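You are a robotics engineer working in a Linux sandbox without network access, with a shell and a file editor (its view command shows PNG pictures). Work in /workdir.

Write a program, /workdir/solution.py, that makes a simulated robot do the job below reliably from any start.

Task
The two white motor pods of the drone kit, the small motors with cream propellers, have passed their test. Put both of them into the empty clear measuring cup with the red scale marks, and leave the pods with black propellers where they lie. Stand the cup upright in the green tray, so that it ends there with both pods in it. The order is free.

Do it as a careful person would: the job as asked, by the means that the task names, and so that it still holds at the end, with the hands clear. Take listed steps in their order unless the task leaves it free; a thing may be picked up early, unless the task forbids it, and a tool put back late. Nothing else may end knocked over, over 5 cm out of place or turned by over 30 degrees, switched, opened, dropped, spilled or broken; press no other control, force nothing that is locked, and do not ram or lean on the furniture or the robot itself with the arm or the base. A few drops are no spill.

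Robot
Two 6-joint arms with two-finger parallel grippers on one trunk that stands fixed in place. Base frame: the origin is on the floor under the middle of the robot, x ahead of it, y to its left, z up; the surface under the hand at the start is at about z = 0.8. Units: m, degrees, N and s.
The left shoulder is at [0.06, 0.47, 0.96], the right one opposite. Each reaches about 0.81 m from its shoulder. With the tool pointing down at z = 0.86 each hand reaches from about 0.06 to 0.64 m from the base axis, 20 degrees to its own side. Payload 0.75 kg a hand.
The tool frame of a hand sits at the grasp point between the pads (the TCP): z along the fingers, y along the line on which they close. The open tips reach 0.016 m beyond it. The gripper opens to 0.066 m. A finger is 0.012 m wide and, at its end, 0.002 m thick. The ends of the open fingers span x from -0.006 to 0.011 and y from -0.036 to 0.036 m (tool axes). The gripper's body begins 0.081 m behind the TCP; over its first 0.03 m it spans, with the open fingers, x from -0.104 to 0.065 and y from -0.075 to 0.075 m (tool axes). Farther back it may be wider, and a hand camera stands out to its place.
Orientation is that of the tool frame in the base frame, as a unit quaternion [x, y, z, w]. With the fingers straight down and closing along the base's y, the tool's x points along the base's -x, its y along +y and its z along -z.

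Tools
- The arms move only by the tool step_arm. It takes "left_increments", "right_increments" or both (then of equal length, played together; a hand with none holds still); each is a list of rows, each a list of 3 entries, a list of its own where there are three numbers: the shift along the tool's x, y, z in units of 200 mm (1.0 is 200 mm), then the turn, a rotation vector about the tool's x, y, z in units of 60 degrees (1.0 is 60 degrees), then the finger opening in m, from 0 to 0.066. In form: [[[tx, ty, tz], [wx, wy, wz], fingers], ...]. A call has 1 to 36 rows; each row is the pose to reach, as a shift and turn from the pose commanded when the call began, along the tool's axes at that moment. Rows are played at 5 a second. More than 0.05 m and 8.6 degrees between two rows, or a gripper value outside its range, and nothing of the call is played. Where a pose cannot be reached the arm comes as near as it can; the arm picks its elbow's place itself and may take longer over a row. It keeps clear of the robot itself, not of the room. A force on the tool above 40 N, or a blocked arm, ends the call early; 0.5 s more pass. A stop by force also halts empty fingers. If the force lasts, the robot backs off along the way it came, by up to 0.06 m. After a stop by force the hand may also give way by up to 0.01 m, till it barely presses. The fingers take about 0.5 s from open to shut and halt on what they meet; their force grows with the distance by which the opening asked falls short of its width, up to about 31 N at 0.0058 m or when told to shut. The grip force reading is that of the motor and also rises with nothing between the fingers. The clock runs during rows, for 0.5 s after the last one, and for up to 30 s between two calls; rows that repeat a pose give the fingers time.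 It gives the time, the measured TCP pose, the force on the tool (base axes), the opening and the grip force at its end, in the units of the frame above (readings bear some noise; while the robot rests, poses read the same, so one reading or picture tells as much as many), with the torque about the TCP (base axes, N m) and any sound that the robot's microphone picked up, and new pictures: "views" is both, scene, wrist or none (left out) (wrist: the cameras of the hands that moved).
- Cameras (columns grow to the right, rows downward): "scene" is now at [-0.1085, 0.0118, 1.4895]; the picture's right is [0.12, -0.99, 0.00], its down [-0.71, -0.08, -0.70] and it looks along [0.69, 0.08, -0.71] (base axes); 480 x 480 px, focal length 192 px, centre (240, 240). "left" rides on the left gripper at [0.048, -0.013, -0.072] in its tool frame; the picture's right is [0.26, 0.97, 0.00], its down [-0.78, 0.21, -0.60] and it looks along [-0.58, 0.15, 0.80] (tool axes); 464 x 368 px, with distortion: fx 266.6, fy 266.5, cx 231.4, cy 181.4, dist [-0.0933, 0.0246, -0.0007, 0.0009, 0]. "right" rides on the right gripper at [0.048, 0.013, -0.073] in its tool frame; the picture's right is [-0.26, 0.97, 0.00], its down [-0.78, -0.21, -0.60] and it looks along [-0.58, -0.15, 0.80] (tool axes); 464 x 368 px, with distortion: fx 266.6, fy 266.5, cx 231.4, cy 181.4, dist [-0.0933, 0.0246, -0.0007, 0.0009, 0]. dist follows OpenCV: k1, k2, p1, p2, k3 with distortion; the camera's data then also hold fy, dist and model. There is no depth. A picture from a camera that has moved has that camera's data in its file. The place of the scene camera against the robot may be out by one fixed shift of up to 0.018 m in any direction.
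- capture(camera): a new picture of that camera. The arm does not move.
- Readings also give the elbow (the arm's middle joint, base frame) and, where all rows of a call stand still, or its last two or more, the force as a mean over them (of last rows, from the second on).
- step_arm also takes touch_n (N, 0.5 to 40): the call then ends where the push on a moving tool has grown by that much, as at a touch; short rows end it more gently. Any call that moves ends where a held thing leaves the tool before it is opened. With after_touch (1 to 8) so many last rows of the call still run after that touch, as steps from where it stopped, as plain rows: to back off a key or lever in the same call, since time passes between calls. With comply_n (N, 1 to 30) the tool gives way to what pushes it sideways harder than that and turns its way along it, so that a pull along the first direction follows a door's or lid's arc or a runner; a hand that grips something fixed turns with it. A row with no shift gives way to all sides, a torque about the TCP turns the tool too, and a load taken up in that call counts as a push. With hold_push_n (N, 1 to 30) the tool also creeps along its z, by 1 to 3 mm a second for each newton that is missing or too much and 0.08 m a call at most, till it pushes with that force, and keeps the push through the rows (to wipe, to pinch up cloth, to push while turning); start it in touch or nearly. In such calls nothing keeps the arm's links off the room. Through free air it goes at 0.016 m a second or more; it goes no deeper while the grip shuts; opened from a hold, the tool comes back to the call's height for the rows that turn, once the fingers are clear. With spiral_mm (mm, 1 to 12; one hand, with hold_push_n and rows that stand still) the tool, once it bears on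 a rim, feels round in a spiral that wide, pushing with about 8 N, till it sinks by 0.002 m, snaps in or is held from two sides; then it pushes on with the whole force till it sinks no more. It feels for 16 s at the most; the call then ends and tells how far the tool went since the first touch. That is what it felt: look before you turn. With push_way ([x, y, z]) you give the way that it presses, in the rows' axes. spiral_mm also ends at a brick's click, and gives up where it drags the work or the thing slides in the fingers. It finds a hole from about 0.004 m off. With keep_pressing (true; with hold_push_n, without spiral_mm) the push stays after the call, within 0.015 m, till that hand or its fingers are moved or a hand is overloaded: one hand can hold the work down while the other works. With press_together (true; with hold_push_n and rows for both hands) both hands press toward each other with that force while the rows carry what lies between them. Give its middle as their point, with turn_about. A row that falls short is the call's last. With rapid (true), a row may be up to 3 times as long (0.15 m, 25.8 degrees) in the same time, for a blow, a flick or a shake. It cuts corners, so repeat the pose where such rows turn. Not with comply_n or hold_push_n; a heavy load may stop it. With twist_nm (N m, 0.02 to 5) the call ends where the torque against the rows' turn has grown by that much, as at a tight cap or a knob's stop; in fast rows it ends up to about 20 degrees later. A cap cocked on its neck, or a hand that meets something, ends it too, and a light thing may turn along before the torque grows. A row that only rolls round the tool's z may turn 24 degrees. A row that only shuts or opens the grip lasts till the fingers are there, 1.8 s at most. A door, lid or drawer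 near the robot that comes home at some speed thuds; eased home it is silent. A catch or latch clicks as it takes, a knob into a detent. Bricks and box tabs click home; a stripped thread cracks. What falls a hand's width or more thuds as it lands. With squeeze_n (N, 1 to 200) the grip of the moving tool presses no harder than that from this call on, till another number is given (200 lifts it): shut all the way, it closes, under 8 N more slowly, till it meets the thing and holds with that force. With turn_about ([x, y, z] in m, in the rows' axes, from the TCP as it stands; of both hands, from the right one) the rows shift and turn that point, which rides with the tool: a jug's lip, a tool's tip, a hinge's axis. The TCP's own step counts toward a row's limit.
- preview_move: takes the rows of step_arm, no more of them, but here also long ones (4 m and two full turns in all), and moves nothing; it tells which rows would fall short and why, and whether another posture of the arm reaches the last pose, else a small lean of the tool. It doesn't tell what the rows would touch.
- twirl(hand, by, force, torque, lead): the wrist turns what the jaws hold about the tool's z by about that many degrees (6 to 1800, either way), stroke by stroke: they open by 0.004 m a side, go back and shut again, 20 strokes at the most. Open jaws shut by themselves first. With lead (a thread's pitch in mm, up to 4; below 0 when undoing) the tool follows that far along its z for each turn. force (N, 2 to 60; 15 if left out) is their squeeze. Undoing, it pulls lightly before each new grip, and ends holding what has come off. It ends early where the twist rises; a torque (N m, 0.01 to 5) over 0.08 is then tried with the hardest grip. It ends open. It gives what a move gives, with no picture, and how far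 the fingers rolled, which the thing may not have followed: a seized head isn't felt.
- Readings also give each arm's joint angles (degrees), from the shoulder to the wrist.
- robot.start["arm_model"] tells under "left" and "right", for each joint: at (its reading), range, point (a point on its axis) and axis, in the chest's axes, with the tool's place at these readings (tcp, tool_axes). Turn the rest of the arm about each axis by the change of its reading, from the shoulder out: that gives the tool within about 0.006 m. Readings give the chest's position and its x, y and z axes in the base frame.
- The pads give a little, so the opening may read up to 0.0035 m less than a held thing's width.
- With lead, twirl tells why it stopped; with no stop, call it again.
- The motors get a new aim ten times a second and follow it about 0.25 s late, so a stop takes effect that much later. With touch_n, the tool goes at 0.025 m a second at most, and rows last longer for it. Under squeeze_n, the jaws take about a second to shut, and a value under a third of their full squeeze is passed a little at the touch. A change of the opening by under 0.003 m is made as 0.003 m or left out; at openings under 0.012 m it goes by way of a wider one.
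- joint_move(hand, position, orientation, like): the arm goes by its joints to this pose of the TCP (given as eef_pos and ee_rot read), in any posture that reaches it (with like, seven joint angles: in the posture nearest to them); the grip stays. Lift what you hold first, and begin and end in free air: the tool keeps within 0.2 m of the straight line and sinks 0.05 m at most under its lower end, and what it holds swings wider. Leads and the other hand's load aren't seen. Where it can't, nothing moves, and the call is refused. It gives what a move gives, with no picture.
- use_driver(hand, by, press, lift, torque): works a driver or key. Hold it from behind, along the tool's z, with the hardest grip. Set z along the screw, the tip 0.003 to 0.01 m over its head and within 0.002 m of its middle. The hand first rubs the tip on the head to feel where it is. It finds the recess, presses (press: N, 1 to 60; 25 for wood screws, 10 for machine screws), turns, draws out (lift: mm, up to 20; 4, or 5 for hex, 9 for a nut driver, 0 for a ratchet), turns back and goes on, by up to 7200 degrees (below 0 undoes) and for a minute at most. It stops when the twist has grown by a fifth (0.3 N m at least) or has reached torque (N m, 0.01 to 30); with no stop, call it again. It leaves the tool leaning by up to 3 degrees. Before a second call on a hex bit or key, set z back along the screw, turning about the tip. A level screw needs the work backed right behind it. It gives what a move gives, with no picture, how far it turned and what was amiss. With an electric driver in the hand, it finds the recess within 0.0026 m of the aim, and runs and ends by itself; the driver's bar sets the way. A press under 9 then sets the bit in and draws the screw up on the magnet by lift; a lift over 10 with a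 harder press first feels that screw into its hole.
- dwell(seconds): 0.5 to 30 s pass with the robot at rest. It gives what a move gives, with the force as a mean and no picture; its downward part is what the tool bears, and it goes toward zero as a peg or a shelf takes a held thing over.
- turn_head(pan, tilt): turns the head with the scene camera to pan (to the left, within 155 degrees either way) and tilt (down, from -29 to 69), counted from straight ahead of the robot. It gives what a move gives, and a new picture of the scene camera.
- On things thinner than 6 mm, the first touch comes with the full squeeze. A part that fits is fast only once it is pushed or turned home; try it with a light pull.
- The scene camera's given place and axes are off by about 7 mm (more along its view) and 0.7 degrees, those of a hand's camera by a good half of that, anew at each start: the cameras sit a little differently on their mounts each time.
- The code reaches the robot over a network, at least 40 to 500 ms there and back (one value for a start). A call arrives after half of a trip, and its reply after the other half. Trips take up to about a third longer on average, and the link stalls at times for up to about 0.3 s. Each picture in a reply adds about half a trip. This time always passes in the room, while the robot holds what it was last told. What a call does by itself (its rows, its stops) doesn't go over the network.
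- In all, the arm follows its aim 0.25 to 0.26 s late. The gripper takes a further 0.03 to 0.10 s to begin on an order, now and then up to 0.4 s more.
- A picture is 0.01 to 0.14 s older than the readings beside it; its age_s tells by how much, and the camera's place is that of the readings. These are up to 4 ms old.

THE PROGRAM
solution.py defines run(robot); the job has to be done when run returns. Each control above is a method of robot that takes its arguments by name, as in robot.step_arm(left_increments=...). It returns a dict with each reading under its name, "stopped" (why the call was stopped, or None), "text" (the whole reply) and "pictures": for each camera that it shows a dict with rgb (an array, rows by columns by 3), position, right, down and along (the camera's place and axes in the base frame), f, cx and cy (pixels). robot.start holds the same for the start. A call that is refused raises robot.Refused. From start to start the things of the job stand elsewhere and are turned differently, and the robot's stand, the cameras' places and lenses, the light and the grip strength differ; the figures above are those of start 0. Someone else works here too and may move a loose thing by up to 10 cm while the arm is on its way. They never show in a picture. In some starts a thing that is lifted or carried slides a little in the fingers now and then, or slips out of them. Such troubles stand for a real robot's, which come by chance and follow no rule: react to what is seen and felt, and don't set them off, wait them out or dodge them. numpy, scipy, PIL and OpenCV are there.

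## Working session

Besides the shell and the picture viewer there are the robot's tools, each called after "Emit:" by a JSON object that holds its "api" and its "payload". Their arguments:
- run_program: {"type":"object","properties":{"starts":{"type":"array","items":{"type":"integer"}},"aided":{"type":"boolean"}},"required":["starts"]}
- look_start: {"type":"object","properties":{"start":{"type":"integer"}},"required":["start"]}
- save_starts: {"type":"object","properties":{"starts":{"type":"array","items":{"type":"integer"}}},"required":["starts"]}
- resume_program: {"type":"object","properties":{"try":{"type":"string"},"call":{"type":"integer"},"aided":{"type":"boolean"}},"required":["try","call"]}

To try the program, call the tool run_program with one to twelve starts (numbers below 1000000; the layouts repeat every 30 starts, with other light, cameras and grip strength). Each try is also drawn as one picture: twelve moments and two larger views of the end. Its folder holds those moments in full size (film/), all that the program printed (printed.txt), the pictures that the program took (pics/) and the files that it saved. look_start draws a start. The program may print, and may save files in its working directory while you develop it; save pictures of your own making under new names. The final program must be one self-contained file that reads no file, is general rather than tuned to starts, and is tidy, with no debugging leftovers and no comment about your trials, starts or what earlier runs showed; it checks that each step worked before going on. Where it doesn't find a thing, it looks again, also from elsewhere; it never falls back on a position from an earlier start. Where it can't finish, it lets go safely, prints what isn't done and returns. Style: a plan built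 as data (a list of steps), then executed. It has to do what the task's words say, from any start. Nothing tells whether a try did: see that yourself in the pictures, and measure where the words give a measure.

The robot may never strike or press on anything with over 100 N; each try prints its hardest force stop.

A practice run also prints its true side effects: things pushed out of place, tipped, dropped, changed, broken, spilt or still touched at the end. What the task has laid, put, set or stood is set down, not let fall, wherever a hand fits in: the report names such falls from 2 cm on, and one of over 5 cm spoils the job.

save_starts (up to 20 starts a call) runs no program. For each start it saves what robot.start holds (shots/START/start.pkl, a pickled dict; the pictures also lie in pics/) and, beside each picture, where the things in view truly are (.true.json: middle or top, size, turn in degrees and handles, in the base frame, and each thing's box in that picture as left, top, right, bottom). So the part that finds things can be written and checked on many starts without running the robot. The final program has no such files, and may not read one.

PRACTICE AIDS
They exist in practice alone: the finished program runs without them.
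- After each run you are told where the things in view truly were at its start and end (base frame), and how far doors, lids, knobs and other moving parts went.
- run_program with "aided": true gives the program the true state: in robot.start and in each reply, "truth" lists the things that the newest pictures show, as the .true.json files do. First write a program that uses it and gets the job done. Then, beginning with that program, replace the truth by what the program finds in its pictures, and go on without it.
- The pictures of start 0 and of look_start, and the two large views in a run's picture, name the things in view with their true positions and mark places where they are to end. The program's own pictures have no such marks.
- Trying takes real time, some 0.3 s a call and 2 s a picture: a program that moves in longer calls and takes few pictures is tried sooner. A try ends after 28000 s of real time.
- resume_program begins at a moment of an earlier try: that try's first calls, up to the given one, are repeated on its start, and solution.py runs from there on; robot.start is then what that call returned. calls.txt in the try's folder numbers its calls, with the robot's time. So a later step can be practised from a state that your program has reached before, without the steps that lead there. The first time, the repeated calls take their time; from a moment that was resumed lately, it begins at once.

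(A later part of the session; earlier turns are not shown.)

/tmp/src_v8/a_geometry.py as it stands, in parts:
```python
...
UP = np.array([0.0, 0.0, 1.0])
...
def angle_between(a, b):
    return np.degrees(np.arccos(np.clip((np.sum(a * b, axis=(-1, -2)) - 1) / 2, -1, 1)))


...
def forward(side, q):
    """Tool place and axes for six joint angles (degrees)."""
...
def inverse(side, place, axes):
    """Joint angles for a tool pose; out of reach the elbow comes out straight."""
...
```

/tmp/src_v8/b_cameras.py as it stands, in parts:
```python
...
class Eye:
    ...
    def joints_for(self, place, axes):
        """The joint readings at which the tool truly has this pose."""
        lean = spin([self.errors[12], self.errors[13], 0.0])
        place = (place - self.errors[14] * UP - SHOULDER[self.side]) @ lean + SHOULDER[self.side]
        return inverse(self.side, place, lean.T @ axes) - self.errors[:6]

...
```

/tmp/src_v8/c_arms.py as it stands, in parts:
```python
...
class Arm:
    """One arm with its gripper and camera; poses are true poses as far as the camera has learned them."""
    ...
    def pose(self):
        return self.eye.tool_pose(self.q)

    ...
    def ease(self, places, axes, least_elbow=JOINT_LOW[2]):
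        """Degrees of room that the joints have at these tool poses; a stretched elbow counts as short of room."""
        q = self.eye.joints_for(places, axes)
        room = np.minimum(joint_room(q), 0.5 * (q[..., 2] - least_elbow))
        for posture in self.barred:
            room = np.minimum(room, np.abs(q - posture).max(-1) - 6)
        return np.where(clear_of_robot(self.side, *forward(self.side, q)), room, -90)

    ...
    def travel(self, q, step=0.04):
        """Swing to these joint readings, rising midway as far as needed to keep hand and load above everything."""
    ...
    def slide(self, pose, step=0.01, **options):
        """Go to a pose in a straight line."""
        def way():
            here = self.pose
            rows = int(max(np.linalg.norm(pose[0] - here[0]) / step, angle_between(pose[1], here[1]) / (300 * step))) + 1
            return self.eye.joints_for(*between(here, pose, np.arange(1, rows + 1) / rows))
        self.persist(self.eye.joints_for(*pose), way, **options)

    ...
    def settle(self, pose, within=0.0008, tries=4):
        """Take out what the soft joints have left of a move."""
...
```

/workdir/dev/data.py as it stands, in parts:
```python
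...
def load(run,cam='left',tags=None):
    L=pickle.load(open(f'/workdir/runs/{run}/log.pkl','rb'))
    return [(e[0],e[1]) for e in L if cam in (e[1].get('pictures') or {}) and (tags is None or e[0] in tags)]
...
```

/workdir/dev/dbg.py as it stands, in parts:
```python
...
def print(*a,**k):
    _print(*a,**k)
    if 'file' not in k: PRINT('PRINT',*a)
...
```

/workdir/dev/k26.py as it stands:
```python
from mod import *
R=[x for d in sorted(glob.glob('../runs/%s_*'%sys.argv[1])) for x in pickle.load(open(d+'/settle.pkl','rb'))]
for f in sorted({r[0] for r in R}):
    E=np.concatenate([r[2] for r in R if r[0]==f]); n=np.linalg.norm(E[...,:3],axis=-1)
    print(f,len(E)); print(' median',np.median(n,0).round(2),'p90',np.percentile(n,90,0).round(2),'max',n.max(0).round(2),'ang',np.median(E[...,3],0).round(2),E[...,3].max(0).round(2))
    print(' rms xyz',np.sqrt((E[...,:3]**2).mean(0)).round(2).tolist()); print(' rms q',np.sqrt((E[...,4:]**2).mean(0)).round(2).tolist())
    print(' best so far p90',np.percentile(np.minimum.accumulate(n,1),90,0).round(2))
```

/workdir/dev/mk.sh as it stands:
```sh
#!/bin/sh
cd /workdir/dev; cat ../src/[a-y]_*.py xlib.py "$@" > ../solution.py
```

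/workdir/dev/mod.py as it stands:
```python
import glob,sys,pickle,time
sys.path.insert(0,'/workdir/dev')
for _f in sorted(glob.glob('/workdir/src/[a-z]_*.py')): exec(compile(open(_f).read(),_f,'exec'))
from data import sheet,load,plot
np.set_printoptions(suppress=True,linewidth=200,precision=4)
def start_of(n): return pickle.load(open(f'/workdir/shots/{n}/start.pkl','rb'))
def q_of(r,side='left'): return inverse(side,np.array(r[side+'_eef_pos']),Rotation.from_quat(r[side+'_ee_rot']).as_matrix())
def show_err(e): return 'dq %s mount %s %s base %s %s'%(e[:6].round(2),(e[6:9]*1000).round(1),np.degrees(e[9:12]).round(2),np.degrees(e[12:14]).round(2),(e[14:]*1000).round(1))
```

```bash
cd /workdir/dev; cat > k27.py <<'E'
from mod import *
for d in sorted(glob.glob('../runs/%s_*'%sys.argv[1])):
    print(d)
    for f,q,E in pickle.load(open(d+'/settle.pkl','rb')):
        n=np.linalg.norm(E[...,:3],axis=-1); print(' ',f,q.round().astype(int),n.round(1).tolist())
E
python k27.py 039
```

```text
../runs/039_start90
  fix_A [ 30  37  65 -24  45  49] [[1.7, 4.1, 1.9, 2.9, 2.9], [2.4, 0.6, 0.8, 1.6, 4.1]]
  fix_B [ 39  50  42 -10  44 -27] [[4.7, 3.4, 6.6, 5.5, 3.4], [0.6, 1.1, 1.8, 2.1, 1.3]]
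  fix_C [ 37  42  56 -27  46  52] [[3.5, 2.7, 2.7, 1.6, 1.5], [0.9, 1.0, 1.1, 1.2, 1.7]]
  fix_A [ 31  36  68 -26  42  49] [[5.2, 3.1, 6.7, 2.5, 0.7], [0.8, 2.4, 2.1, 1.2, 1.7]]
  fix_B [ 46  47  48 -18  42 -19] [[3.7, 2.5, 2.0, 4.4, 1.3], [0.7, 0.7, 1.0, 1.0, 2.1]]
  fix_C [ 40  45  44 -21  67 -18] [[4.4, 8.3, 4.3, 1.8, 2.6], [1.0, 0.8, 1.9, 2.5, 1.6]]
  fix_A [ 43  45  48 -19  54 -13] [[4.1, 5.4, 2.7, 8.3, 0.8], [2.9, 0.8, 0.9, 1.1, 0.8]]
  fix_B [ 40  51  39 -26  57  52] [[2.0, 1.1, 1.4, 1.7, 1.7], [1.4, 1.9, 1.1, 7.9, 8.7]]
  fix_C [ 37  44  54 -28  50  47] [[3.8, 1.9, 5.5, 4.3, 3.7], [0.7, 1.0, 1.2, 1.4, 1.5]]
  fix_A [ 31  38  65 -25  44  45] [[2.6, 3.1, 1.4, 0.4, 0.3], [1.8, 3.6, 2.3, 2.3, 1.6]]
  fix_B [ 35  43  54 -25  50  49] [[3.3, 1.5, 1.8, 2.6, 2.5], [2.0, 1.4, 1.2, 2.0, 2.7]]
  fix_C [ 34  53  39 -27  49  46] [[1.9, 2.8, 1.3, 1.4, 1.2], [0.7, 1.6, 2.0, 0.9, 2.4]]
  fix_A [ 36  48  44  -5  45 -23] [[4.1, 2.1, 1.2, 3.2, 2.3], [0.2, 2.4, 1.5, 0.7, 1.3]]
  fix_B [ 37  43  54 -28  50  46] [[5.6, 1.7, 3.0, 1.9, 2.6], [2.9, 2.4, 2.7, 1.8, 0.5]]
  fix_C [ 40  45  46 -20  66 -18] [[3.0, 2.0, 1.2, 1.0, 1.4], [2.5, 0.6, 1.6, 3.7, 2.8]]
  fix_A [ 43  48  41 -19  61 -16] [[1.0, 1.2, 0.8, 1.7, 3.1], [2.2, 2.5, 2.4, 1.7, 1.1]]
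  fix_B [ 30  37  65 -24  45  50] [[6.4, 1.7, 1.3, 1.9, 2.6], [2.0, 2.0, 0.8, 0.2, 1.5]]
  fix_C [ 43  46  47 -19  54 -13] [[1.2, 0.8, 0.5, 0.8, 1.3], [2.1, 1.6, 1.7, 1.6, 2.5]]
  fix_A [ 35  55  33 -29  53  45] [[0.9, 0.8, 0.8, 2.2, 1.0], [4.2, 2.4, 1.3, 7.2, 9.0]]
  fix_B [ 45  48  46 -18  44 -14] [[11.8, 3.4, 2.5, 1.4, 2.2], [0.8, 0.6, 1.0, 1.4, 1.8]]
  fix_C [ 40  51  39 -26  57  53] [[7.0, 0.6, 0.5, 0.4, 1.0], [1.1, 1.0, 1.0, 1.1, 0.7]]
  fix_A [ 31  38  64 -26  46  46] [[1.0, 2.5, 1.0, 2.8, 1.1], [0.7, 3.0, 2.8, 2.0, 1.8]]
  fix_B [ 45  48  42 -22  59 -13] [[2.1, 0.6, 2.4, 2.5, 3.5], [1.1, 1.0, 0.5, 0.5, 0.7]]
../runs/039_start91
  fix_A [ 37  41  56 -29  46  53] [[0.4, 2.4, 1.4, 1.8, 1.5], [1.1, 0.4, 0.4, 0.9, 3.4]]
  fix_B [ 40  45  45 -21  66 -18] [[1.7, 2.3, 2.7, 2.1, 0.8], [0.8, 1.7, 1.3, 0.6, 1.3]]
  fix_C [ 34  52  40 -27  48  48] [[19.4, 11.4, 7.9, 4.3, 15.7], [10.0, 8.7, 15.9, 7.0, 6.6]]
  fix_A [ 46  47  47 -18  43 -20] [[9.3, 1.1, 3.9, 0.8, 2.1], [1.0, 1.1, 1.0, 1.5, 1.8]]
  fix_B [ 43  47  43 -18  59 -20] [[10.8, 4.3, 3.6, 2.9, 16.4], [11.2, 3.4, 4.1, 1.8, 0.6]]
  fix_C [ 43  48  41 -19  61 -16] [[13.9, 1.5, 3.0, 3.6, 2.0], [1.5, 1.2, 1.3, 1.1, 1.9]]
  fix_A [ 36  43  54 -26  50  50] [[1.9, 1.8, 1.2, 1.1, 2.2], [1.4, 1.1, 2.6, 1.8, 1.3]]
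  fix_B [ 33  48  42  -8  57 -22] [[17.0, 7.6, 9.6, 1.2, 1.4], [4.4, 5.1, 2.0, 1.8, 2.0]]
  fix_C [ 43  49  44 -13  47 -17] [[1.5, 6.8, 3.5, 1.0, 0.8], [0.7, 1.0, 0.7, 0.8, 1.1]]
  fix_A [ 29  36  66 -22  44  48] [[1.6, 2.3, 5.2, 2.2, 1.4], [1.8, 1.9, 2.5, 0.5, 0.4]]
  fix_B [ 38  49  44 -10  43 -25] [[1.3, 1.5, 2.8, 3.1, 2.0], [1.1, 1.7, 2.4, 2.5, 2.0]]
  fix_C [ 43  45  47 -18  55 -18] [[2.3, 5.5, 1.3, 2.1, 2.2], [1.5, 1.5, 2.3, 2.1, 1.9]]
  fix_A [ 35  42  55 -25  50  50] [[3.4, 4.6, 1.3, 3.4, 2.5], [1.3, 0.8, 1.4, 1.1, 1.1]]
  fix_B [ 35  56  30 -29  56  44] [[11.3, 7.1, 2.4, 0.9, 2.4], [5.4, 12.4, 13.1, 14.7, 6.9]]
  fix_C [ 35  57  28 -29  57  44] [[12.7, 9.3, 4.3, 17.2, 4.7], [14.2, 6.9, 9.8, 4.9, 12.9]]
  fix_A [ 27  49  43 -16  54  41] [[3.0, 3.1, 2.1, 1.5, 1.3], [3.8, 2.1, 2.1, 1.0, 2.7]]
  fix_B [ 42  49  46  40  54 -60] [[4.5, 4.6, 0.4, 0.4, 0.4], [1.2, 1.4, 1.9, 1.5, 1.9]]
  fix_C [ 46  47  47 -18  43 -20] [[2.6, 2.7, 2.4, 1.8, 1.0], [1.2, 1.5, 1.7, 0.6, 0.6]]
  fix_A [ 34  52  40 -27  49  48] [[21.7, 6.7, 4.6, 3.9, 4.6], [8.8, 4.6, 2.8, 14.9, 7.8]]
  fix_B [ 39  51  40 -26  56  52] [[6.0, 2.2, 2.3, 2.5, 1.1], [7.0, 2.0, 1.6, 1.3, 2.3]]
  fix_C [ 40  45  45 -21  67 -19] [[7.6, 1.5, 4.3, 4.5, 3.6], [2.9, 4.3, 3.1, 4.0, 3.4]]
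  fix_A [ 38  49  43  -9  43 -25] [[5.3, 2.2, 0.9, 2.2, 0.7], [7.7, 4.2, 2.2, 3.0, 5.7]]
  fix_B [ 54  30  80 -39  65  90] [[5.3, 2.3, 2.1, 3.2, 2.3], [0.5, 0.3, 2.6, 2.6, 2.3]]
../runs/039_start92
  fix_A [ 36  43  55 -25  49  49] [[1.8, 3.3, 0.9, 2.6, 2.1], [1.6, 1.1, 2.1, 2.2, 2.7]]
  fix_B [ 55  30  80 -39  65  90] [[1.6, 3.2, 2.1, 1.2, 1.0], [4.6, 2.3, 0.8, 0.7, 2.0]]
  fix_C [ 43  49  44 -14  48 -17] [[5.8, 4.5, 1.7, 2.7, 2.7], [1.1, 1.3, 0.5, 4.9, 3.0]]
  fix_A [ 45  51  39 -16  52 -12] [[3.7, 1.0, 6.8, 2.2, 1.3], [2.4, 2.1, 5.2, 0.7, 4.5]]
  fix_B [ 31  37  65 -24  45  50] [[2.3, 4.9, 3.2, 12.1, 2.5], [2.3, 0.2, 2.6, 2.3, 0.9]]
  fix_C [ 40  44  46 -20  66 -18] [[3.8, 1.6, 1.2, 2.5, 2.4], [2.5, 1.5, 5.2, 2.6, 2.2]]
  fix_A [ 36  43  54 -25  50  48] [[1.3, 2.7, 0.5, 1.3, 0.7], [1.0, 0.9, 0.7, 1.4, 3.9]]
  fix_B [ 35  43  55 -25  49  49] [[0.6, 6.7, 4.3, 1.0, 2.7], [1.9, 1.6, 5.3, 6.9, 2.4]]
  fix_C [ 39  50  42 -10  44 -27] [[1.2, 7.6, 11.3, 2.8, 2.0], [2.0, 1.0, 1.6, 5.3, 3.7]]
  fix_A [ 43  48  42 -19  62 -16] [[5.6, 3.5, 4.2, 3.0, 1.3], [3.2, 7.3, 1.9, 6.5, 4.3]]
  fix_B [ 37  43  54 -29  50  47] [[7.4, 4.7, 3.3, 1.4, 2.4], [0.7, 2.3, 2.0, 1.1, 2.0]]
  fix_C [ 35  42  55 -25  50  50] [[3.7, 6.0, 1.4, 1.8, 0.9], [0.8, 0.9, 1.4, 0.9, 0.6]]
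  fix_A [ 42  49  46  40  54 -60] [[2.7, 1.9, 0.6, 1.0, 2.1], [1.0, 2.2, 1.8, 3.7, 1.8]]
  fix_B [ 43  45  48 -18  55 -19] [[5.4, 7.6, 3.1, 0.8, 5.6], [2.1, 1.5, 1.3, 4.5, 0.5]]
  fix_C [ 92   9 124 -69 102  81] [[1.0, 1.0, 0.9, 1.3, 0.5], [0.7, 1.0, 1.3, 1.0, 1.5]]
  fix_A [ 43  49  44 -14  48 -17] [[10.6, 7.2, 10.0, 2.0, 4.2], [1.4, 2.3, 1.2, 0.1, 0.6]]
  fix_B [ 31  36  68 -26  42  49] [[2.5, 2.2, 4.2, 2.4, 0.5], [0.8, 2.5, 2.2, 0.9, 1.1]]
  fix_C [ 42  49  46  40  54 -60] [[2.9, 2.2, 2.1, 1.2, 1.0], [3.2, 3.3, 2.6, 1.7, 1.0]]
  fix_A [ 36  48  44  -5  45 -23] [[0.8, 1.6, 2.5, 1.8, 3.1], [1.3, 1.1, 0.6, 2.9, 4.5]]
  fix_B [ 43  45  47 -18  55 -19] [[3.5, 4.8, 2.5, 1.6, 0.7], [2.3, 3.1, 2.9, 2.6, 1.1]]
  fix_C [ 31  36  67 -26  43  49] [[2.6, 2.6, 2.1, 3.8, 1.9], [1.1, 0.2, 0.3, 0.4, 0.6]]
  fix_A [ 45  47  47 -18  43 -15] [[3.4, 1.2, 2.4, 2.6, 0.4], [0.5, 1.2, 1.8, 1.4, 1.6]]
  fix_B [ 30  37  65 -25  45  51] [[3.3, 3.6, 1.6, 1.9, 1.7], [0.4, 0.2, 1.0, 0.8, 0.6]]
  fix_C [ 37  43  55 -28  49  46] [[7.7, 1.4, 1.1, 8.7, 2.5], [1.6, 3.0, 1.2, 1.3, 0.8]]
  fix_A [ 40  51  39 -26  57  53] [[8.6, 3.4, 4.6, 5.7, 2.0], [2.0, 13.3, 2.5, 5.8, 6.6]]
../runs/039_start93
  fix_A [ 31  38  65 -25  45  45] [[2.0, 0.4, 1.9, 2.6, 1.3], [1.3, 1.7, 1.0, 1.0, 1.9]]
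  fix_B [ 40  45  46 -21  65 -18] [[2.7, 2.8, 2.7, 1.2, 1.4], [1.5, 0.8, 3.1, 3.6, 2.3]]
  fix_C [ 33  48  41  -7  58 -23] [[2.9, 1.2, 0.8, 0.8, 1.5], [1.8, 0.9, 1.6, 1.3, 0.4]]
  fix_A [ 45  48  47 -18  43 -14] [[3.7, 4.1, 1.4, 0.7, 1.4], [0.5, 0.4, 0.9, 3.0, 2.7]]
  fix_B [ 37  42  57 -29  46  53] [[1.3, 2.9, 1.5, 1.9, 2.0], [1.1, 0.8, 1.1, 1.1, 1.1]]
  fix_C [ 29  36  66 -21  44  48] [[1.8, 1.7, 1.4, 1.2, 0.5], [0.5, 2.4, 1.4, 0.9, 0.8]]
  fix_A [ 46  47  48 -18  42 -20] [[1.5, 2.0, 0.5, 1.9, 2.8], [0.7, 0.6, 0.8, 0.8, 0.6]]
  fix_B [ 40  44  47 -21  65 -18] [[4.0, 3.9, 3.5, 1.4, 1.6], [1.5, 1.2, 0.5, 1.9, 1.7]]
  fix_C [ 32  39  62 -27  47  40] [[1.6, 5.2, 3.7, 3.3, 1.8], [0.9, 2.9, 1.8, 0.8, 0.9]]
  fix_A [ 45  51  37 -16  53 -12] [[5.1, 5.3, 4.1, 0.7, 7.2], [2.1, 1.6, 2.5, 1.2, 2.8]]
  fix_B [ 34  52  40 -27  49  48] [[3.3, 1.9, 2.7, 2.6, 2.5], [1.4, 1.8, 0.6, 1.7, 1.8]]
  fix_C [ 38  41  58 -31  46  54] [[5.6, 1.5, 0.7, 2.6, 1.0], [1.6, 2.4, 3.4, 0.8, 0.5]]
  fix_A [ 34  43  55 -22  50  48] [[1.7, 0.6, 3.1, 7.4, 1.4], [1.2, 2.3, 0.8, 2.2, 2.4]]
  fix_B [ 38  42  58 -30  47  53] [[1.7, 1.2, 1.3, 1.3, 2.1], [0.7, 0.5, 0.7, 1.5, 2.0]]
  fix_C [ 45  51  38 -15  53 -12] [[2.9, 0.9, 3.3, 1.0, 1.1], [0.5, 0.6, 0.7, 0.8, 0.3]]
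  fix_A [ 33  48  42  -8  57 -23] [[2.9, 2.2, 2.4, 1.8, 5.9], [1.5, 1.9, 0.6, 2.9, 3.2]]
  fix_B [ 43  45  48 -18  55 -18] [[7.2, 1.1, 1.8, 1.5, 2.0], [3.1, 4.2, 2.6, 2.1, 1.9]]
```

```bash
cd /workdir/dev; cat > k28.py <<'E'
from mod import *
for d in sorted(glob.glob('../runs/%s_*'%sys.argv[1])):
    if '91' in d[-3:]: continue
    for f,q,E in pickle.load(open(d+'/settle.pkl','rb')):
        for e in E:
            n=np.linalg.norm(e[:,:3],axis=-1)
            if n[1:].max()>6.8: print(d[-2:],f,q.round().astype(int)); print(np.c_[n,e[:,4:]].round(2))
E
python k28.py 039
```

```text
90 fix_C [ 40  45  44 -21  67 -18]
[[ 4.44 -0.02  0.01  0.7   0.05 -0.36  0.13]
 [ 8.29 -0.06 -0.25 -0.99  0.07  0.67 -0.31]
 [ 4.31 -0.02 -0.17 -0.37 -0.09  0.17 -0.13]
 [ 1.8  -0.02 -0.11  0.   -0.24 -0.11  0.04]
 [ 2.63 -0.02 -0.12  0.58  0.18 -0.27  0.05]]
90 fix_A [ 43  45  48 -19  54 -13]
[[ 4.09 -0.1   0.56 -0.45 -0.24  0.38 -0.68]
 [ 5.37 -0.    0.55 -0.3   0.51  0.4   0.1 ]
 [ 2.7   0.04 -0.02  0.56 -0.18 -0.48 -0.07]
 [ 8.28 -0.   -0.15 -0.77 -0.14 -0.26  0.23]
 [ 0.78 -0.    0.03 -0.01 -0.12  0.17  0.1 ]]
90 fix_B [ 40  51  39 -26  57  52]
[[ 1.35  0.12  0.2  -0.46 -0.29  0.19  0.12]
 [ 1.88  0.07  0.39 -0.59 -0.01  0.8  -0.04]
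 [ 1.05 -0.18 -0.11  0.2   0.41 -0.14 -0.38]
 [ 7.9  -0.16 -0.11 -1.2   0.51  0.81 -0.16]
 [ 8.65  0.05 -0.22 -0.94 -0.28  0.59  0.39]]
90 fix_A [ 35  55  33 -29  53  45]
[[ 4.22 -0.01 -0.15 -0.24 -0.13 -0.17  0.04]
 [ 2.38 -0.01  0.01  0.25 -0.11  0.13  0.22]
 [ 1.33 -0.02  0.38 -0.63  0.1  -0.01  0.06]
 [ 7.2  -0.03 -0.7   0.42  0.15 -0.87  0.27]
 [ 9.01 -0.05 -0.92  0.85 -0.97 -1.23  0.4 ]]
92 fix_A [ 45  51  39 -16  52 -12]
[[ 3.72  0.03  0.65 -1.26  0.58  0.17 -0.67]
 [ 1.02  0.12 -0.01  0.17 -0.44 -0.44  0.53]
 [ 6.85 -0.12 -0.26 -0.57 -0.04  0.33  0.44]
 [ 2.17  0.03 -0.18  0.58  0.1  -0.22 -0.08]
 [ 1.31  0.03 -0.22  0.42  0.23 -0.17 -0.16]]
92 fix_B [ 31  37  65 -24  45  50]
[[ 2.25 -0.01  0.61 -0.86  0.25  0.82 -0.23]
 [ 4.9   0.03  0.48  0.05 -0.44 -0.14  0.5 ]
 [ 3.24 -0.01  0.05  0.22  0.2   0.29 -0.37]
 [12.08  0.09 -0.08 -1.38  0.09 -0.08 -0.  ]
 [ 2.45  0.11 -0.17  0.07  0.04 -0.28  0.16]]
92 fix_B [ 35  43  55 -25  49  49]
[[ 1.86 -0.05 -0.24  0.49  0.09 -0.02 -0.14]
 [ 1.63 -0.03  0.05 -0.26  0.22  0.81 -0.21]
 [ 5.33 -0.02  0.52 -0.21  0.07  0.46  0.28]
 [ 6.9  -0.04  0.51  0.1   0.08  0.09  0.03]
 [ 2.36 -0.07  0.17  0.15 -0.17 -0.41  0.07]]
92 fix_C [ 39  50  42 -10  44 -27]
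[[ 1.17  0.15  0.28 -0.61 -0.25  0.51  0.29]
 [ 7.63  0.12  0.27  0.17 -0.38  1.14  0.12]
 [11.35  0.17  0.21 -1.89  0.02  0.61  0.34]
 [ 2.79  0.13  0.18 -0.01  0.14 -0.57 -0.33]
 [ 2.01  0.14 -0.41  0.99 -0.33 -0.65  0.18]]
92 fix_A [ 43  48  42 -19  62 -16]
[[ 3.19 -0.05  0.01 -0.55  0.01  0.41 -0.43]
 [ 7.26 -0.07  0.44  0.2   0.08  0.32 -0.35]
 [ 1.85 -0.03  0.11 -0.24  0.3  -0.3  -0.2 ]
 [ 6.49  0.02 -0.4   1.72 -0.22 -0.74  0.42]
 [ 4.3   0.02  0.08  0.31 -0.02  0.42  0.25]]
92 fix_B [ 43  45  48 -18  55 -19]
[[ 5.39  0.01  0.03  0.87  0.33 -0.93 -0.88]
 [ 7.58  0.   -0.   -1.4   0.19  1.27 -0.16]
 [ 3.09  0.01  0.24 -1.04 -0.13  1.    0.16]
 [ 0.76  0.08  0.2  -0.35 -0.21  0.17 -0.44]
 [ 5.56  0.08  0.18  0.53  0.35 -0.52  0.01]]
92 fix_A [ 43  49  44 -14  48 -17]
[[10.6  -0.09  1.3  -0.87 -0.29  0.8   0.17]
 [ 7.23  0.05  0.37  0.38  0.31 -0.13 -0.4 ]
 [10.04  0.06 -0.04 -1.43 -0.01  0.67 -0.1 ]
 [ 2.03  0.13 -0.38  0.45 -0.46 -0.14  0.46]
 [ 4.17 -0.06 -0.35 -0.03  0.14  0.03  0.04]]
92 fix_C [ 37  43  55 -28  49  46]
[[ 7.66  0.13  0.82 -0.51  0.72  0.36 -0.48]
 [ 1.37 -0.1  -0.3   0.4  -0.02 -0.44 -0.1 ]
 [ 1.07 -0.11 -0.35  0.44  0.45 -0.43 -0.69]
 [ 8.74 -0.11 -0.19 -0.96 -0.05  0.41  0.01]
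 [ 2.51 -0.19 -0.19  0.48 -0.19 -0.3   0.25]]
92 fix_A [ 40  51  39 -26  57  53]
[[ 1.99  0.02  0.4  -0.65  0.42  0.69 -0.43]
 [13.29  0.05  0.34 -2.67  0.25  1.13 -0.38]
 [ 2.52 -0.01  0.3  -0.05 -0.23 -0.43  0.15]
 [ 5.81  0.    0.06  0.53 -0.18  0.47  0.22]
 [ 6.58 -0.01 -0.02 -0.82  0.16 -0.1  -0.28]]
93 fix_A [ 45  51  37 -16  53 -12]
[[ 5.06  0.11 -0.29 -0.15 -0.44 -0.07  0.48]
 [ 5.29 -0.09  0.48 -0.26  0.07  0.62 -0.22]
 [ 4.05 -0.06  0.31 -0.07  0.19  0.33 -0.46]
 [ 0.73  0.06 -0.    0.1  -0.1  -0.23  0.19]
 [ 7.2   0.   -0.04 -0.92  0.08  0.15 -0.25]]
93 fix_A [ 34  43  55 -22  50  48]
[[ 1.66 -0.11 -0.07  0.09 -0.14  0.   -0.1 ]
 [ 0.57  0.01 -0.05  0.16 -0.22 -0.06  0.32]
 [ 3.13  0.03  0.09  0.3   0.21 -0.22  0.25]
 [ 7.43  0.02 -0.62  0.03  0.16 -0.44 -0.09]
 [ 1.43  0.07 -0.06 -0.01 -0.23 -0.15  0.14]]
```

```bash
cd /workdir/dev; cat > xsettle.py <<E
QS=np.array($(cat Q.txt))
E
cat >> xsettle.py <<'E'
RAMP=[9]; DATA=[]
_send=Arm.send
def send(self,aims,**o):
    n=int(np.abs(aims[0]-self.aim).max()/RAMP[0])+1
    aims=list(np.linspace(self.aim,aims[0],n+1)[1:])+list(aims[1:]); a0,q0=self.aim,self.q
    r=_send(self,aims,**o); DATA.append((RAMP[0],a0,q0,np.array(aims),self.q,r)); return r
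Arm.send=send
def run(robot):
    arm,o=Arm(robot,'left'),Arm(robot,'right'); o.travel(np.r_[5.0,o.q[1:]])
    rng=np.random.default_rng(int(abs(robot.start['left_eef_pos'][0])*1e4)); R=[]; arm.opening=.016
    while len(R)<30:
        p,a=forward('left',QS[rng.integers(len(QS))]); p=p+.1*UP
        if inverse('left',p,a)[2]<42 or arm.ease(p,a)<5 or arm.ease(p-.03*a[:,2]+.06*UP,a)<3: continue
        for ramp in rng.permutation([9,.7,.3]):
          RAMP[0]=ramp
          try:
            ready=p-.03*a[:,2]; arm.travel(arm.eye.joints_for(ready+.06*UP,a)); arm.slide((ready,a)); E=[]
            for goal in ((ready,a),(p,a)):
                if goal[0] is p: arm.slide((p-.008*a[:,2],a),.005); arm.slide((p,a),.004)
                e=[]
                for t in range(4):
                    if t: arm.slide(goal)
                    e.append(np.r_[(arm.pose[0]-goal[0])@a*1000,angle_between(arm.pose[1],a),arm.q-arm.eye.joints_for(*goal)])
                E.append(e)
            R.append((str(ramp),arm.q,np.array(E)))
          except Trouble as t: print(t); arm.adrift=True
    pickle.dump(R,open('settle.pkl','wb')); pickle.dump(DATA,open('data.pkl','wb'))
E
./mk.sh xsettle.py
```

```text
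(no output)
```

Emit:
{"api": "run_program", "payload": {"starts": [90,91,92], "aided": true}}

```text
start 90: the program ran to its end; ended at 607 s after 303 calls; force stops 0; side effects: none; picture: runs/040_start90/film.png
truly, at the start (base frame, m): white clockwise motor pod middle [0.654, 0.169, 0.82], turned 2.0 degrees; measuring cup middle [0.315, 0.273, 0.84], turned -127.0 degrees; white clockwise motor pod middle [0.578, 0.102, 0.816], turned -63.0 degrees; green pass tray top [0.319, -0.116, 0.803], turned 153.0 degrees; pass tray middle [0.319, -0.116, 0.811], turned 153.0 degrees; arm card middle [0.497, 0.234, 0.804], turned 177.0 degrees; micro plug middle [0.478, 0.106, 0.802], turned -93.0 degrees; arm card middle [0.532, -0.025, 0.801], turned -88.0 degrees; zip bag middle [0.508, 0.118, 0.803], its own corners [[0.462, 0.15, 0.804], [0.458, 0.092, 0.805], [0.552, 0.086, 0.802], [0.556, 0.144, 0.805]], 100% lying open; charging lead middle [0.507, 0.12, 0.801]; guide cover middle [0.56, 0.24, 0.803], turned to -0.0 degrees (shut 0.0, open 178.0); build guide middle [0.56, 0.24, 0.802], turned -86.0 degrees; parts list middle [0.565, 0.239, 0.8], its own corners [[0.487, 0.287, 0.8], [0.494, 0.18, 0.8], [0.644, 0.19, 0.8], [0.636, 0.298, 0.8]], 100% lying open; arm card middle [0.591, 0.231, 0.806], turned 180.0 degrees; black anticlockwise motor pod middle [0.589, 0.166, 0.821], turned 87.0 degrees; propeller middle [0.586, 0.123, 0.821], turned to 0.0 degrees (shut 0.0, open 360.0)
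truly, at the end (base frame, m): white clockwise motor pod middle [0.654, 0.169, 0.82], turned 2.0 degrees; measuring cup middle [0.315, 0.273, 0.84], turned -127.0 degrees; white clockwise motor pod middle [0.578, 0.102, 0.816], turned -63.0 degrees; green pass tray top [0.319, -0.116, 0.803], turned 153.0 degrees; propeller middle [0.586, 0.123, 0.821], turned to 0.0 degrees (shut 0.0, open 360.0); black anticlockwise motor pod middle [0.642, 0.124, 0.818], turned 178.0 degrees; propeller middle [0.649, 0.106, 0.805], turned to 0.0 degrees (shut 0.0, open 360.0); drone canopy middle [0.618, 0.061, 0.809], turned -90.0 degrees; black anticlockwise motor pod middle [0.589, 0.166, 0.821], turned 87.0 degrees; propeller middle [0.601, 0.184, 0.806], turned to 1.3 degrees (shut 0.0, open 360.0); propeller middle [0.643, 0.186, 0.805], turned to 0.0 degrees (shut 0.0, open 360.0); arm card middle [0.591, 0.231, 0.806], turned 180.0 degrees; zip bag middle [0.508, 0.118, 0.803], its own corners [[0.462, 0.15, 0.804], [0.458, 0.092, 0.805], [0.552, 0.086, 0.802], [0.556, 0.144, 0.805]], 100% lying open; arm card middle [0.597, 0.242, 0.804], turned -180.0 degrees; charging lead middle [0.507, 0.12, 0.801]; parts list middle [0.565, 0.239, 0.8], its own corners [[0.487, 0.287, 0.8], [0.494, 0.18, 0.8], [0.644, 0.19, 0.8], [0.636, 0.298, 0.8]], 100% lying open
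truly, parts that move: guide cover turns from 0 (shut) to 178 (open) degrees: -0 at the start, -0 to -0 on the way, -0 at the end; propeller turns from 0 (shut) to 360 (open) degrees: 0 at the start, 0 to 0 on the way, 0 at the end; throttle dial turns from 0 (shut) to 120 (open) degrees: 0 at the start, 0 to 0 on the way, 0 at the end; propeller turns from 0 (shut) to 360 (open) degrees: 0 at the start, 0 to 0 on the way, 0 at the end; propeller turns from 0 (shut) to 360 (open) degrees: 1.3 at the start, 1.3 to 1.3 on the way, 1.3 at the end; propeller turns from 0 (shut) to 360 (open) degrees: 0 at the start, 0 to 0 on the way, 0 at the end; propeller turns from 0 (shut) to 360 (open) degrees: 0 at the start, 0 to 0 on the way, 0 at the end

start 91: the program ran to its end; ended at 727 s after 313 calls; force stops 5, the hardest at 40 N; side effects: none; picture: runs/040_start91/film.png
truly, at the start (base frame, m): white clockwise motor pod middle [0.704, 0.119, 0.82], turned 2.0 degrees; measuring cup middle [0.384, 0.245, 0.84], turned -77.0 degrees; white clockwise motor pod middle [0.628, 0.052, 0.816], turned -63.0 degrees; green pass tray top [0.313, -0.108, 0.803], turned 149.0 degrees; pass tray middle [0.313, -0.108, 0.811], turned 149.0 degrees; micro plug middle [0.528, 0.056, 0.802], turned -93.0 degrees; zip bag middle [0.558, 0.068, 0.803], its own corners [[0.512, 0.1, 0.804], [0.508, 0.042, 0.805], [0.602, 0.036, 0.802], [0.606, 0.094, 0.805]], 100% lying open; charging lead middle [0.557, 0.07, 0.801]; USB plug middle [0.568, 0.074, 0.803], turned -124.0 degrees; arm card middle [0.582, -0.075, 0.801], turned -88.0 degrees; arm card middle [0.547, 0.184, 0.804], turned 177.0 degrees; propeller middle [0.636, 0.073, 0.821], turned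 to 0.0 degrees (shut 0.0, open 360.0)
truly, at the end (base frame, m): white clockwise motor pod middle [0.704, 0.119, 0.82], turned 2.0 degrees; measuring cup middle [0.384, 0.245, 0.84], turned -77.0 degrees; white clockwise motor pod middle [0.628, 0.052, 0.816], turned -63.0 degrees; green pass tray top [0.313, -0.108, 0.803], turned 149.0 degrees; arm card middle [0.582, -0.075, 0.801], turned -88.0 degrees; zip bag middle [0.558, 0.068, 0.803], its own corners [[0.512, 0.1, 0.804], [0.508, 0.042, 0.805], [0.602, 0.036, 0.802], [0.606, 0.094, 0.805]], 100% lying open; charging lead middle [0.557, 0.07, 0.801]; USB plug middle [0.568, 0.074, 0.803], turned -124.0 degrees; propeller middle [0.636, 0.073, 0.821], turned to 0.0 degrees (shut 0.0, open 360.0); charger mode slider middle [0.652, -0.416, 0.838], slid to 0.0 (shut 0.0, open 0.032); pass tray middle [0.313, -0.108, 0.811], turned 149.0 degrees; charger start key middle [0.653, -0.486, 0.833], slid to -0.0 (shut 0.0, open 0.002); flight cell middle [0.56, -0.452, 0.804], turned 6.0 degrees; flight cell middle [0.568, -0.396, 0.804], turned -7.0 degrees; flight cell middle [0.568, -0.508, 0.804], turned 19.0 degrees; black anticlockwise motor pod middle [0.639, 0.116, 0.821], turned 87.0 degrees
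truly, parts that move: propeller turns from 0 (shut) to 360 (open) degrees: 0 at the start, 0 to 0 on the way, 0 at the end; charger start key slides from 0 (shut) to 2 (open) mm: -0 at the start, -0 to -0 on the way, -0 at the end; throttle dial turns from 0 (shut) to 120 (open) degrees: 0 at the start, 0 to 0 on the way, 0 at the end; thrust stand switch turns from 0 (shut) to 24 (open) degrees: 0 at the start, 0 to 0 on the way, 0 at the end; bottom third parts cabinet drawer slides from 0 (shut) to 125 (open) mm: 0 at the start, 0 to 0 on the way, 0 at the end; bottom second parts cabinet drawer slides from 0 (shut) to 125 (open) mm: 0 at the start, 0 to 0 on the way, 0 at the end; propeller turns from 0 (shut) to 360 (open) degrees: 0 at the start, 0 to 0 on the way, 0 at the end; propeller turns from 0 (shut) to 360 (open) degrees: 1.3 at the start, 1.3 to 1.3 on the way, 1.3 at the end

start 92: the program ran to its end; ended at 641 s after 304 calls; force stops 0; side effects: none; picture: runs/040_start92/film.png
truly, at the start (base frame, m): white clockwise motor pod middle [0.654, 0.069, 0.82], turned 2.0 degrees; measuring cup middle [0.402, 0.049, 0.84], turned 82.0 degrees; white clockwise motor pod middle [0.578, 0.002, 0.816], turned -63.0 degrees; green pass tray top [0.261, -0.111, 0.803], turned 73.0 degrees; pass tray middle [0.261, -0.111, 0.811], turned 73.0 degrees; arm card middle [0.497, 0.134, 0.804], turned 177.0 degrees; micro plug middle [0.478, 0.006, 0.802], turned -93.0 degrees; guide cover middle [0.56, 0.141, 0.803], turned to -0.0 degrees (shut 0.0, open 178.0); hub power key middle [0.523, 0.323, 0.806], slid to -0.0 (shut 0.0, open 0.002); zip bag middle [0.508, 0.018, 0.803], its own corners [[0.462, 0.05, 0.804], [0.458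, -0.008, 0.805], [0.552, -0.014, 0.802], [0.556, 0.044, 0.805]], 100% lying open; build guide middle [0.56, 0.141, 0.802], turned -86.0 degrees; charging lead middle [0.507, 0.02, 0.801]; USB plug middle [0.518, 0.024, 0.803], turned -124.0 degrees; parts list middle [0.565, 0.139, 0.8], its own corners [[0.487, 0.188, 0.8], [0.494, 0.08, 0.8], [0.644, 0.091, 0.8], [0.636, 0.198, 0.8]], 100% lying open; arm card middle [0.591, 0.131, 0.806], turned 180.0 degrees; arm card middle [0.597, 0.142, 0.804], turned -180.0 degrees
truly, at the end (base frame, m): white clockwise motor pod middle [0.654, 0.069, 0.82], turned 2.0 degrees; measuring cup middle [0.402, 0.049, 0.84], turned 82.0 degrees; white clockwise motor pod middle [0.578, 0.002, 0.816], turned -63.0 degrees; green pass tray top [0.261, -0.111, 0.803], turned 73.0 degrees; pass tray middle [0.261, -0.111, 0.811], turned 73.0 degrees; charger mode slider middle [0.602, -0.466, 0.838], slid to 0.0 (shut 0.0, open 0.032); flight cell middle [0.518, -0.446, 0.804], turned -7.0 degrees; zip bag middle [0.508, 0.018, 0.803], its own corners [[0.462, 0.05, 0.804], [0.458, -0.008, 0.805], [0.552, -0.014, 0.802], [0.556, 0.044, 0.805]], 100% lying open; throttle dial middle [0.6, -0.32, 0.852], turned to 0.0 degrees (shut 0.0, open 120.0); charging lead middle [0.507, 0.02, 0.801]; flight cell middle [0.51, -0.502, 0.804], turned 6.0 degrees; charger start key middle [0.603, -0.536, 0.833], slid to -0.0 (shut 0.0, open 0.002); arm card middle [0.497, 0.134, 0.804], turned 177.0 degrees; flight cell middle [0.518, -0.558, 0.804], turned 19.0 degrees; cell charger middle [0.64, -0.5, 0.817], turned -90.0 degrees; arm card middle [0.532, -0.124, 0.801], turned -88.0 degrees
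truly, parts that move: guide cover turns from 0 (shut) to 178 (open) degrees: -0 at the start, -0 to -0 on the way, -0 at the end; hub power key slides from 0 (shut) to 2 (open) mm: -0 at the start, -0 to -0 on the way, -0 at the end; throttle dial turns from 0 (shut) to 120 (open) degrees: 0 at the start, 0 to 0 on the way, 0 at the end; propeller turns from 0 (shut) to 360 (open) degrees: 1.3 at the start, 1.3 to 1.3 on the way, 1.3 at the end; propeller turns from 0 (shut) to 360 (open) degrees: 0 at the start, 0 to 0 on the way, 0 at the end; propeller turns from 0 (shut) to 360 (open) degrees: 0 at the start, 0 to 0 on the way, 0 at the end; test key slides from 0 (shut) to 2 (open) mm: -0 at the start, -0 to -0 on the way, -0 at the end; propeller turns from 0 (shut) to 360 (open) degrees: 0 at the start, 0 to 0 on the way, 0 at the end
```

```bash
cd /workdir/dev; python k26.py 040
```

```text
0.3 60
 median [1.85 1.93 2.02 1.51] p90 [5.58 4.76 3.78 3.28] max [17.57  8.95  7.92  8.88] ang [0.32 0.33 0.31 0.37] [1.89 1.1  0.94 1.06]
 rms xyz [[2.31, 1.28, 2.45], [2.17, 1.11, 1.85], [1.89, 1.16, 1.54], [1.59, 1.15, 1.28]]
 rms q [[0.1, 0.32, 0.52, 0.29, 0.42, 0.34], [0.09, 0.2, 0.42, 0.27, 0.33, 0.31], [0.08, 0.16, 0.4, 0.26, 0.31, 0.29], [0.07, 0.14, 0.33, 0.34, 0.3, 0.35]]
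 best so far p90 [5.58 2.8  2.47 1.83]
0.7 60
 median [1.49 1.74 2.05 1.62] p90 [4.15 4.48 5.6  5.25] max [14.04 16.93 14.   14.55] ang [0.31 0.31 0.37 0.36] [1.37 1.95 1.15 1.6 ]
 rms xyz [[1.81, 1.5, 2.67], [1.79, 1.63, 2.75], [2.07, 1.65, 2.69], [2.35, 1.68, 2.92]]
 rms q [[0.09, 0.35, 0.48, 0.31, 0.34, 0.34], [0.08, 0.28, 0.37, 0.25, 0.32, 0.27], [0.09, 0.31, 0.46, 0.29, 0.36, 0.29], [0.07, 0.31, 0.38, 0.28, 0.28, 0.29]]
 best so far p90 [4.15 3.73 2.25 1.93]
9.0 60
 median [1.58 1.8  1.7  1.44] p90 [4.8  4.24 4.08 3.76] max [10.1  12.35  6.57  5.88] ang [0.31 0.36 0.32 0.35] [1.19 1.59 0.83 0.92]
 rms xyz [[1.78, 1.37, 1.83], [2.03, 1.32, 1.8], [1.7, 1.2, 1.51], [1.66, 0.93, 1.29]]
 rms q [[0.09, 0.24, 0.4, 0.29, 0.37, 0.31], [0.08, 0.22, 0.39, 0.25, 0.41, 0.32], [0.08, 0.23, 0.41, 0.21, 0.32, 0.25], [0.07, 0.16, 0.38, 0.28, 0.4, 0.3]]
 best so far p90 [4.8  2.82 2.41 1.68]
```

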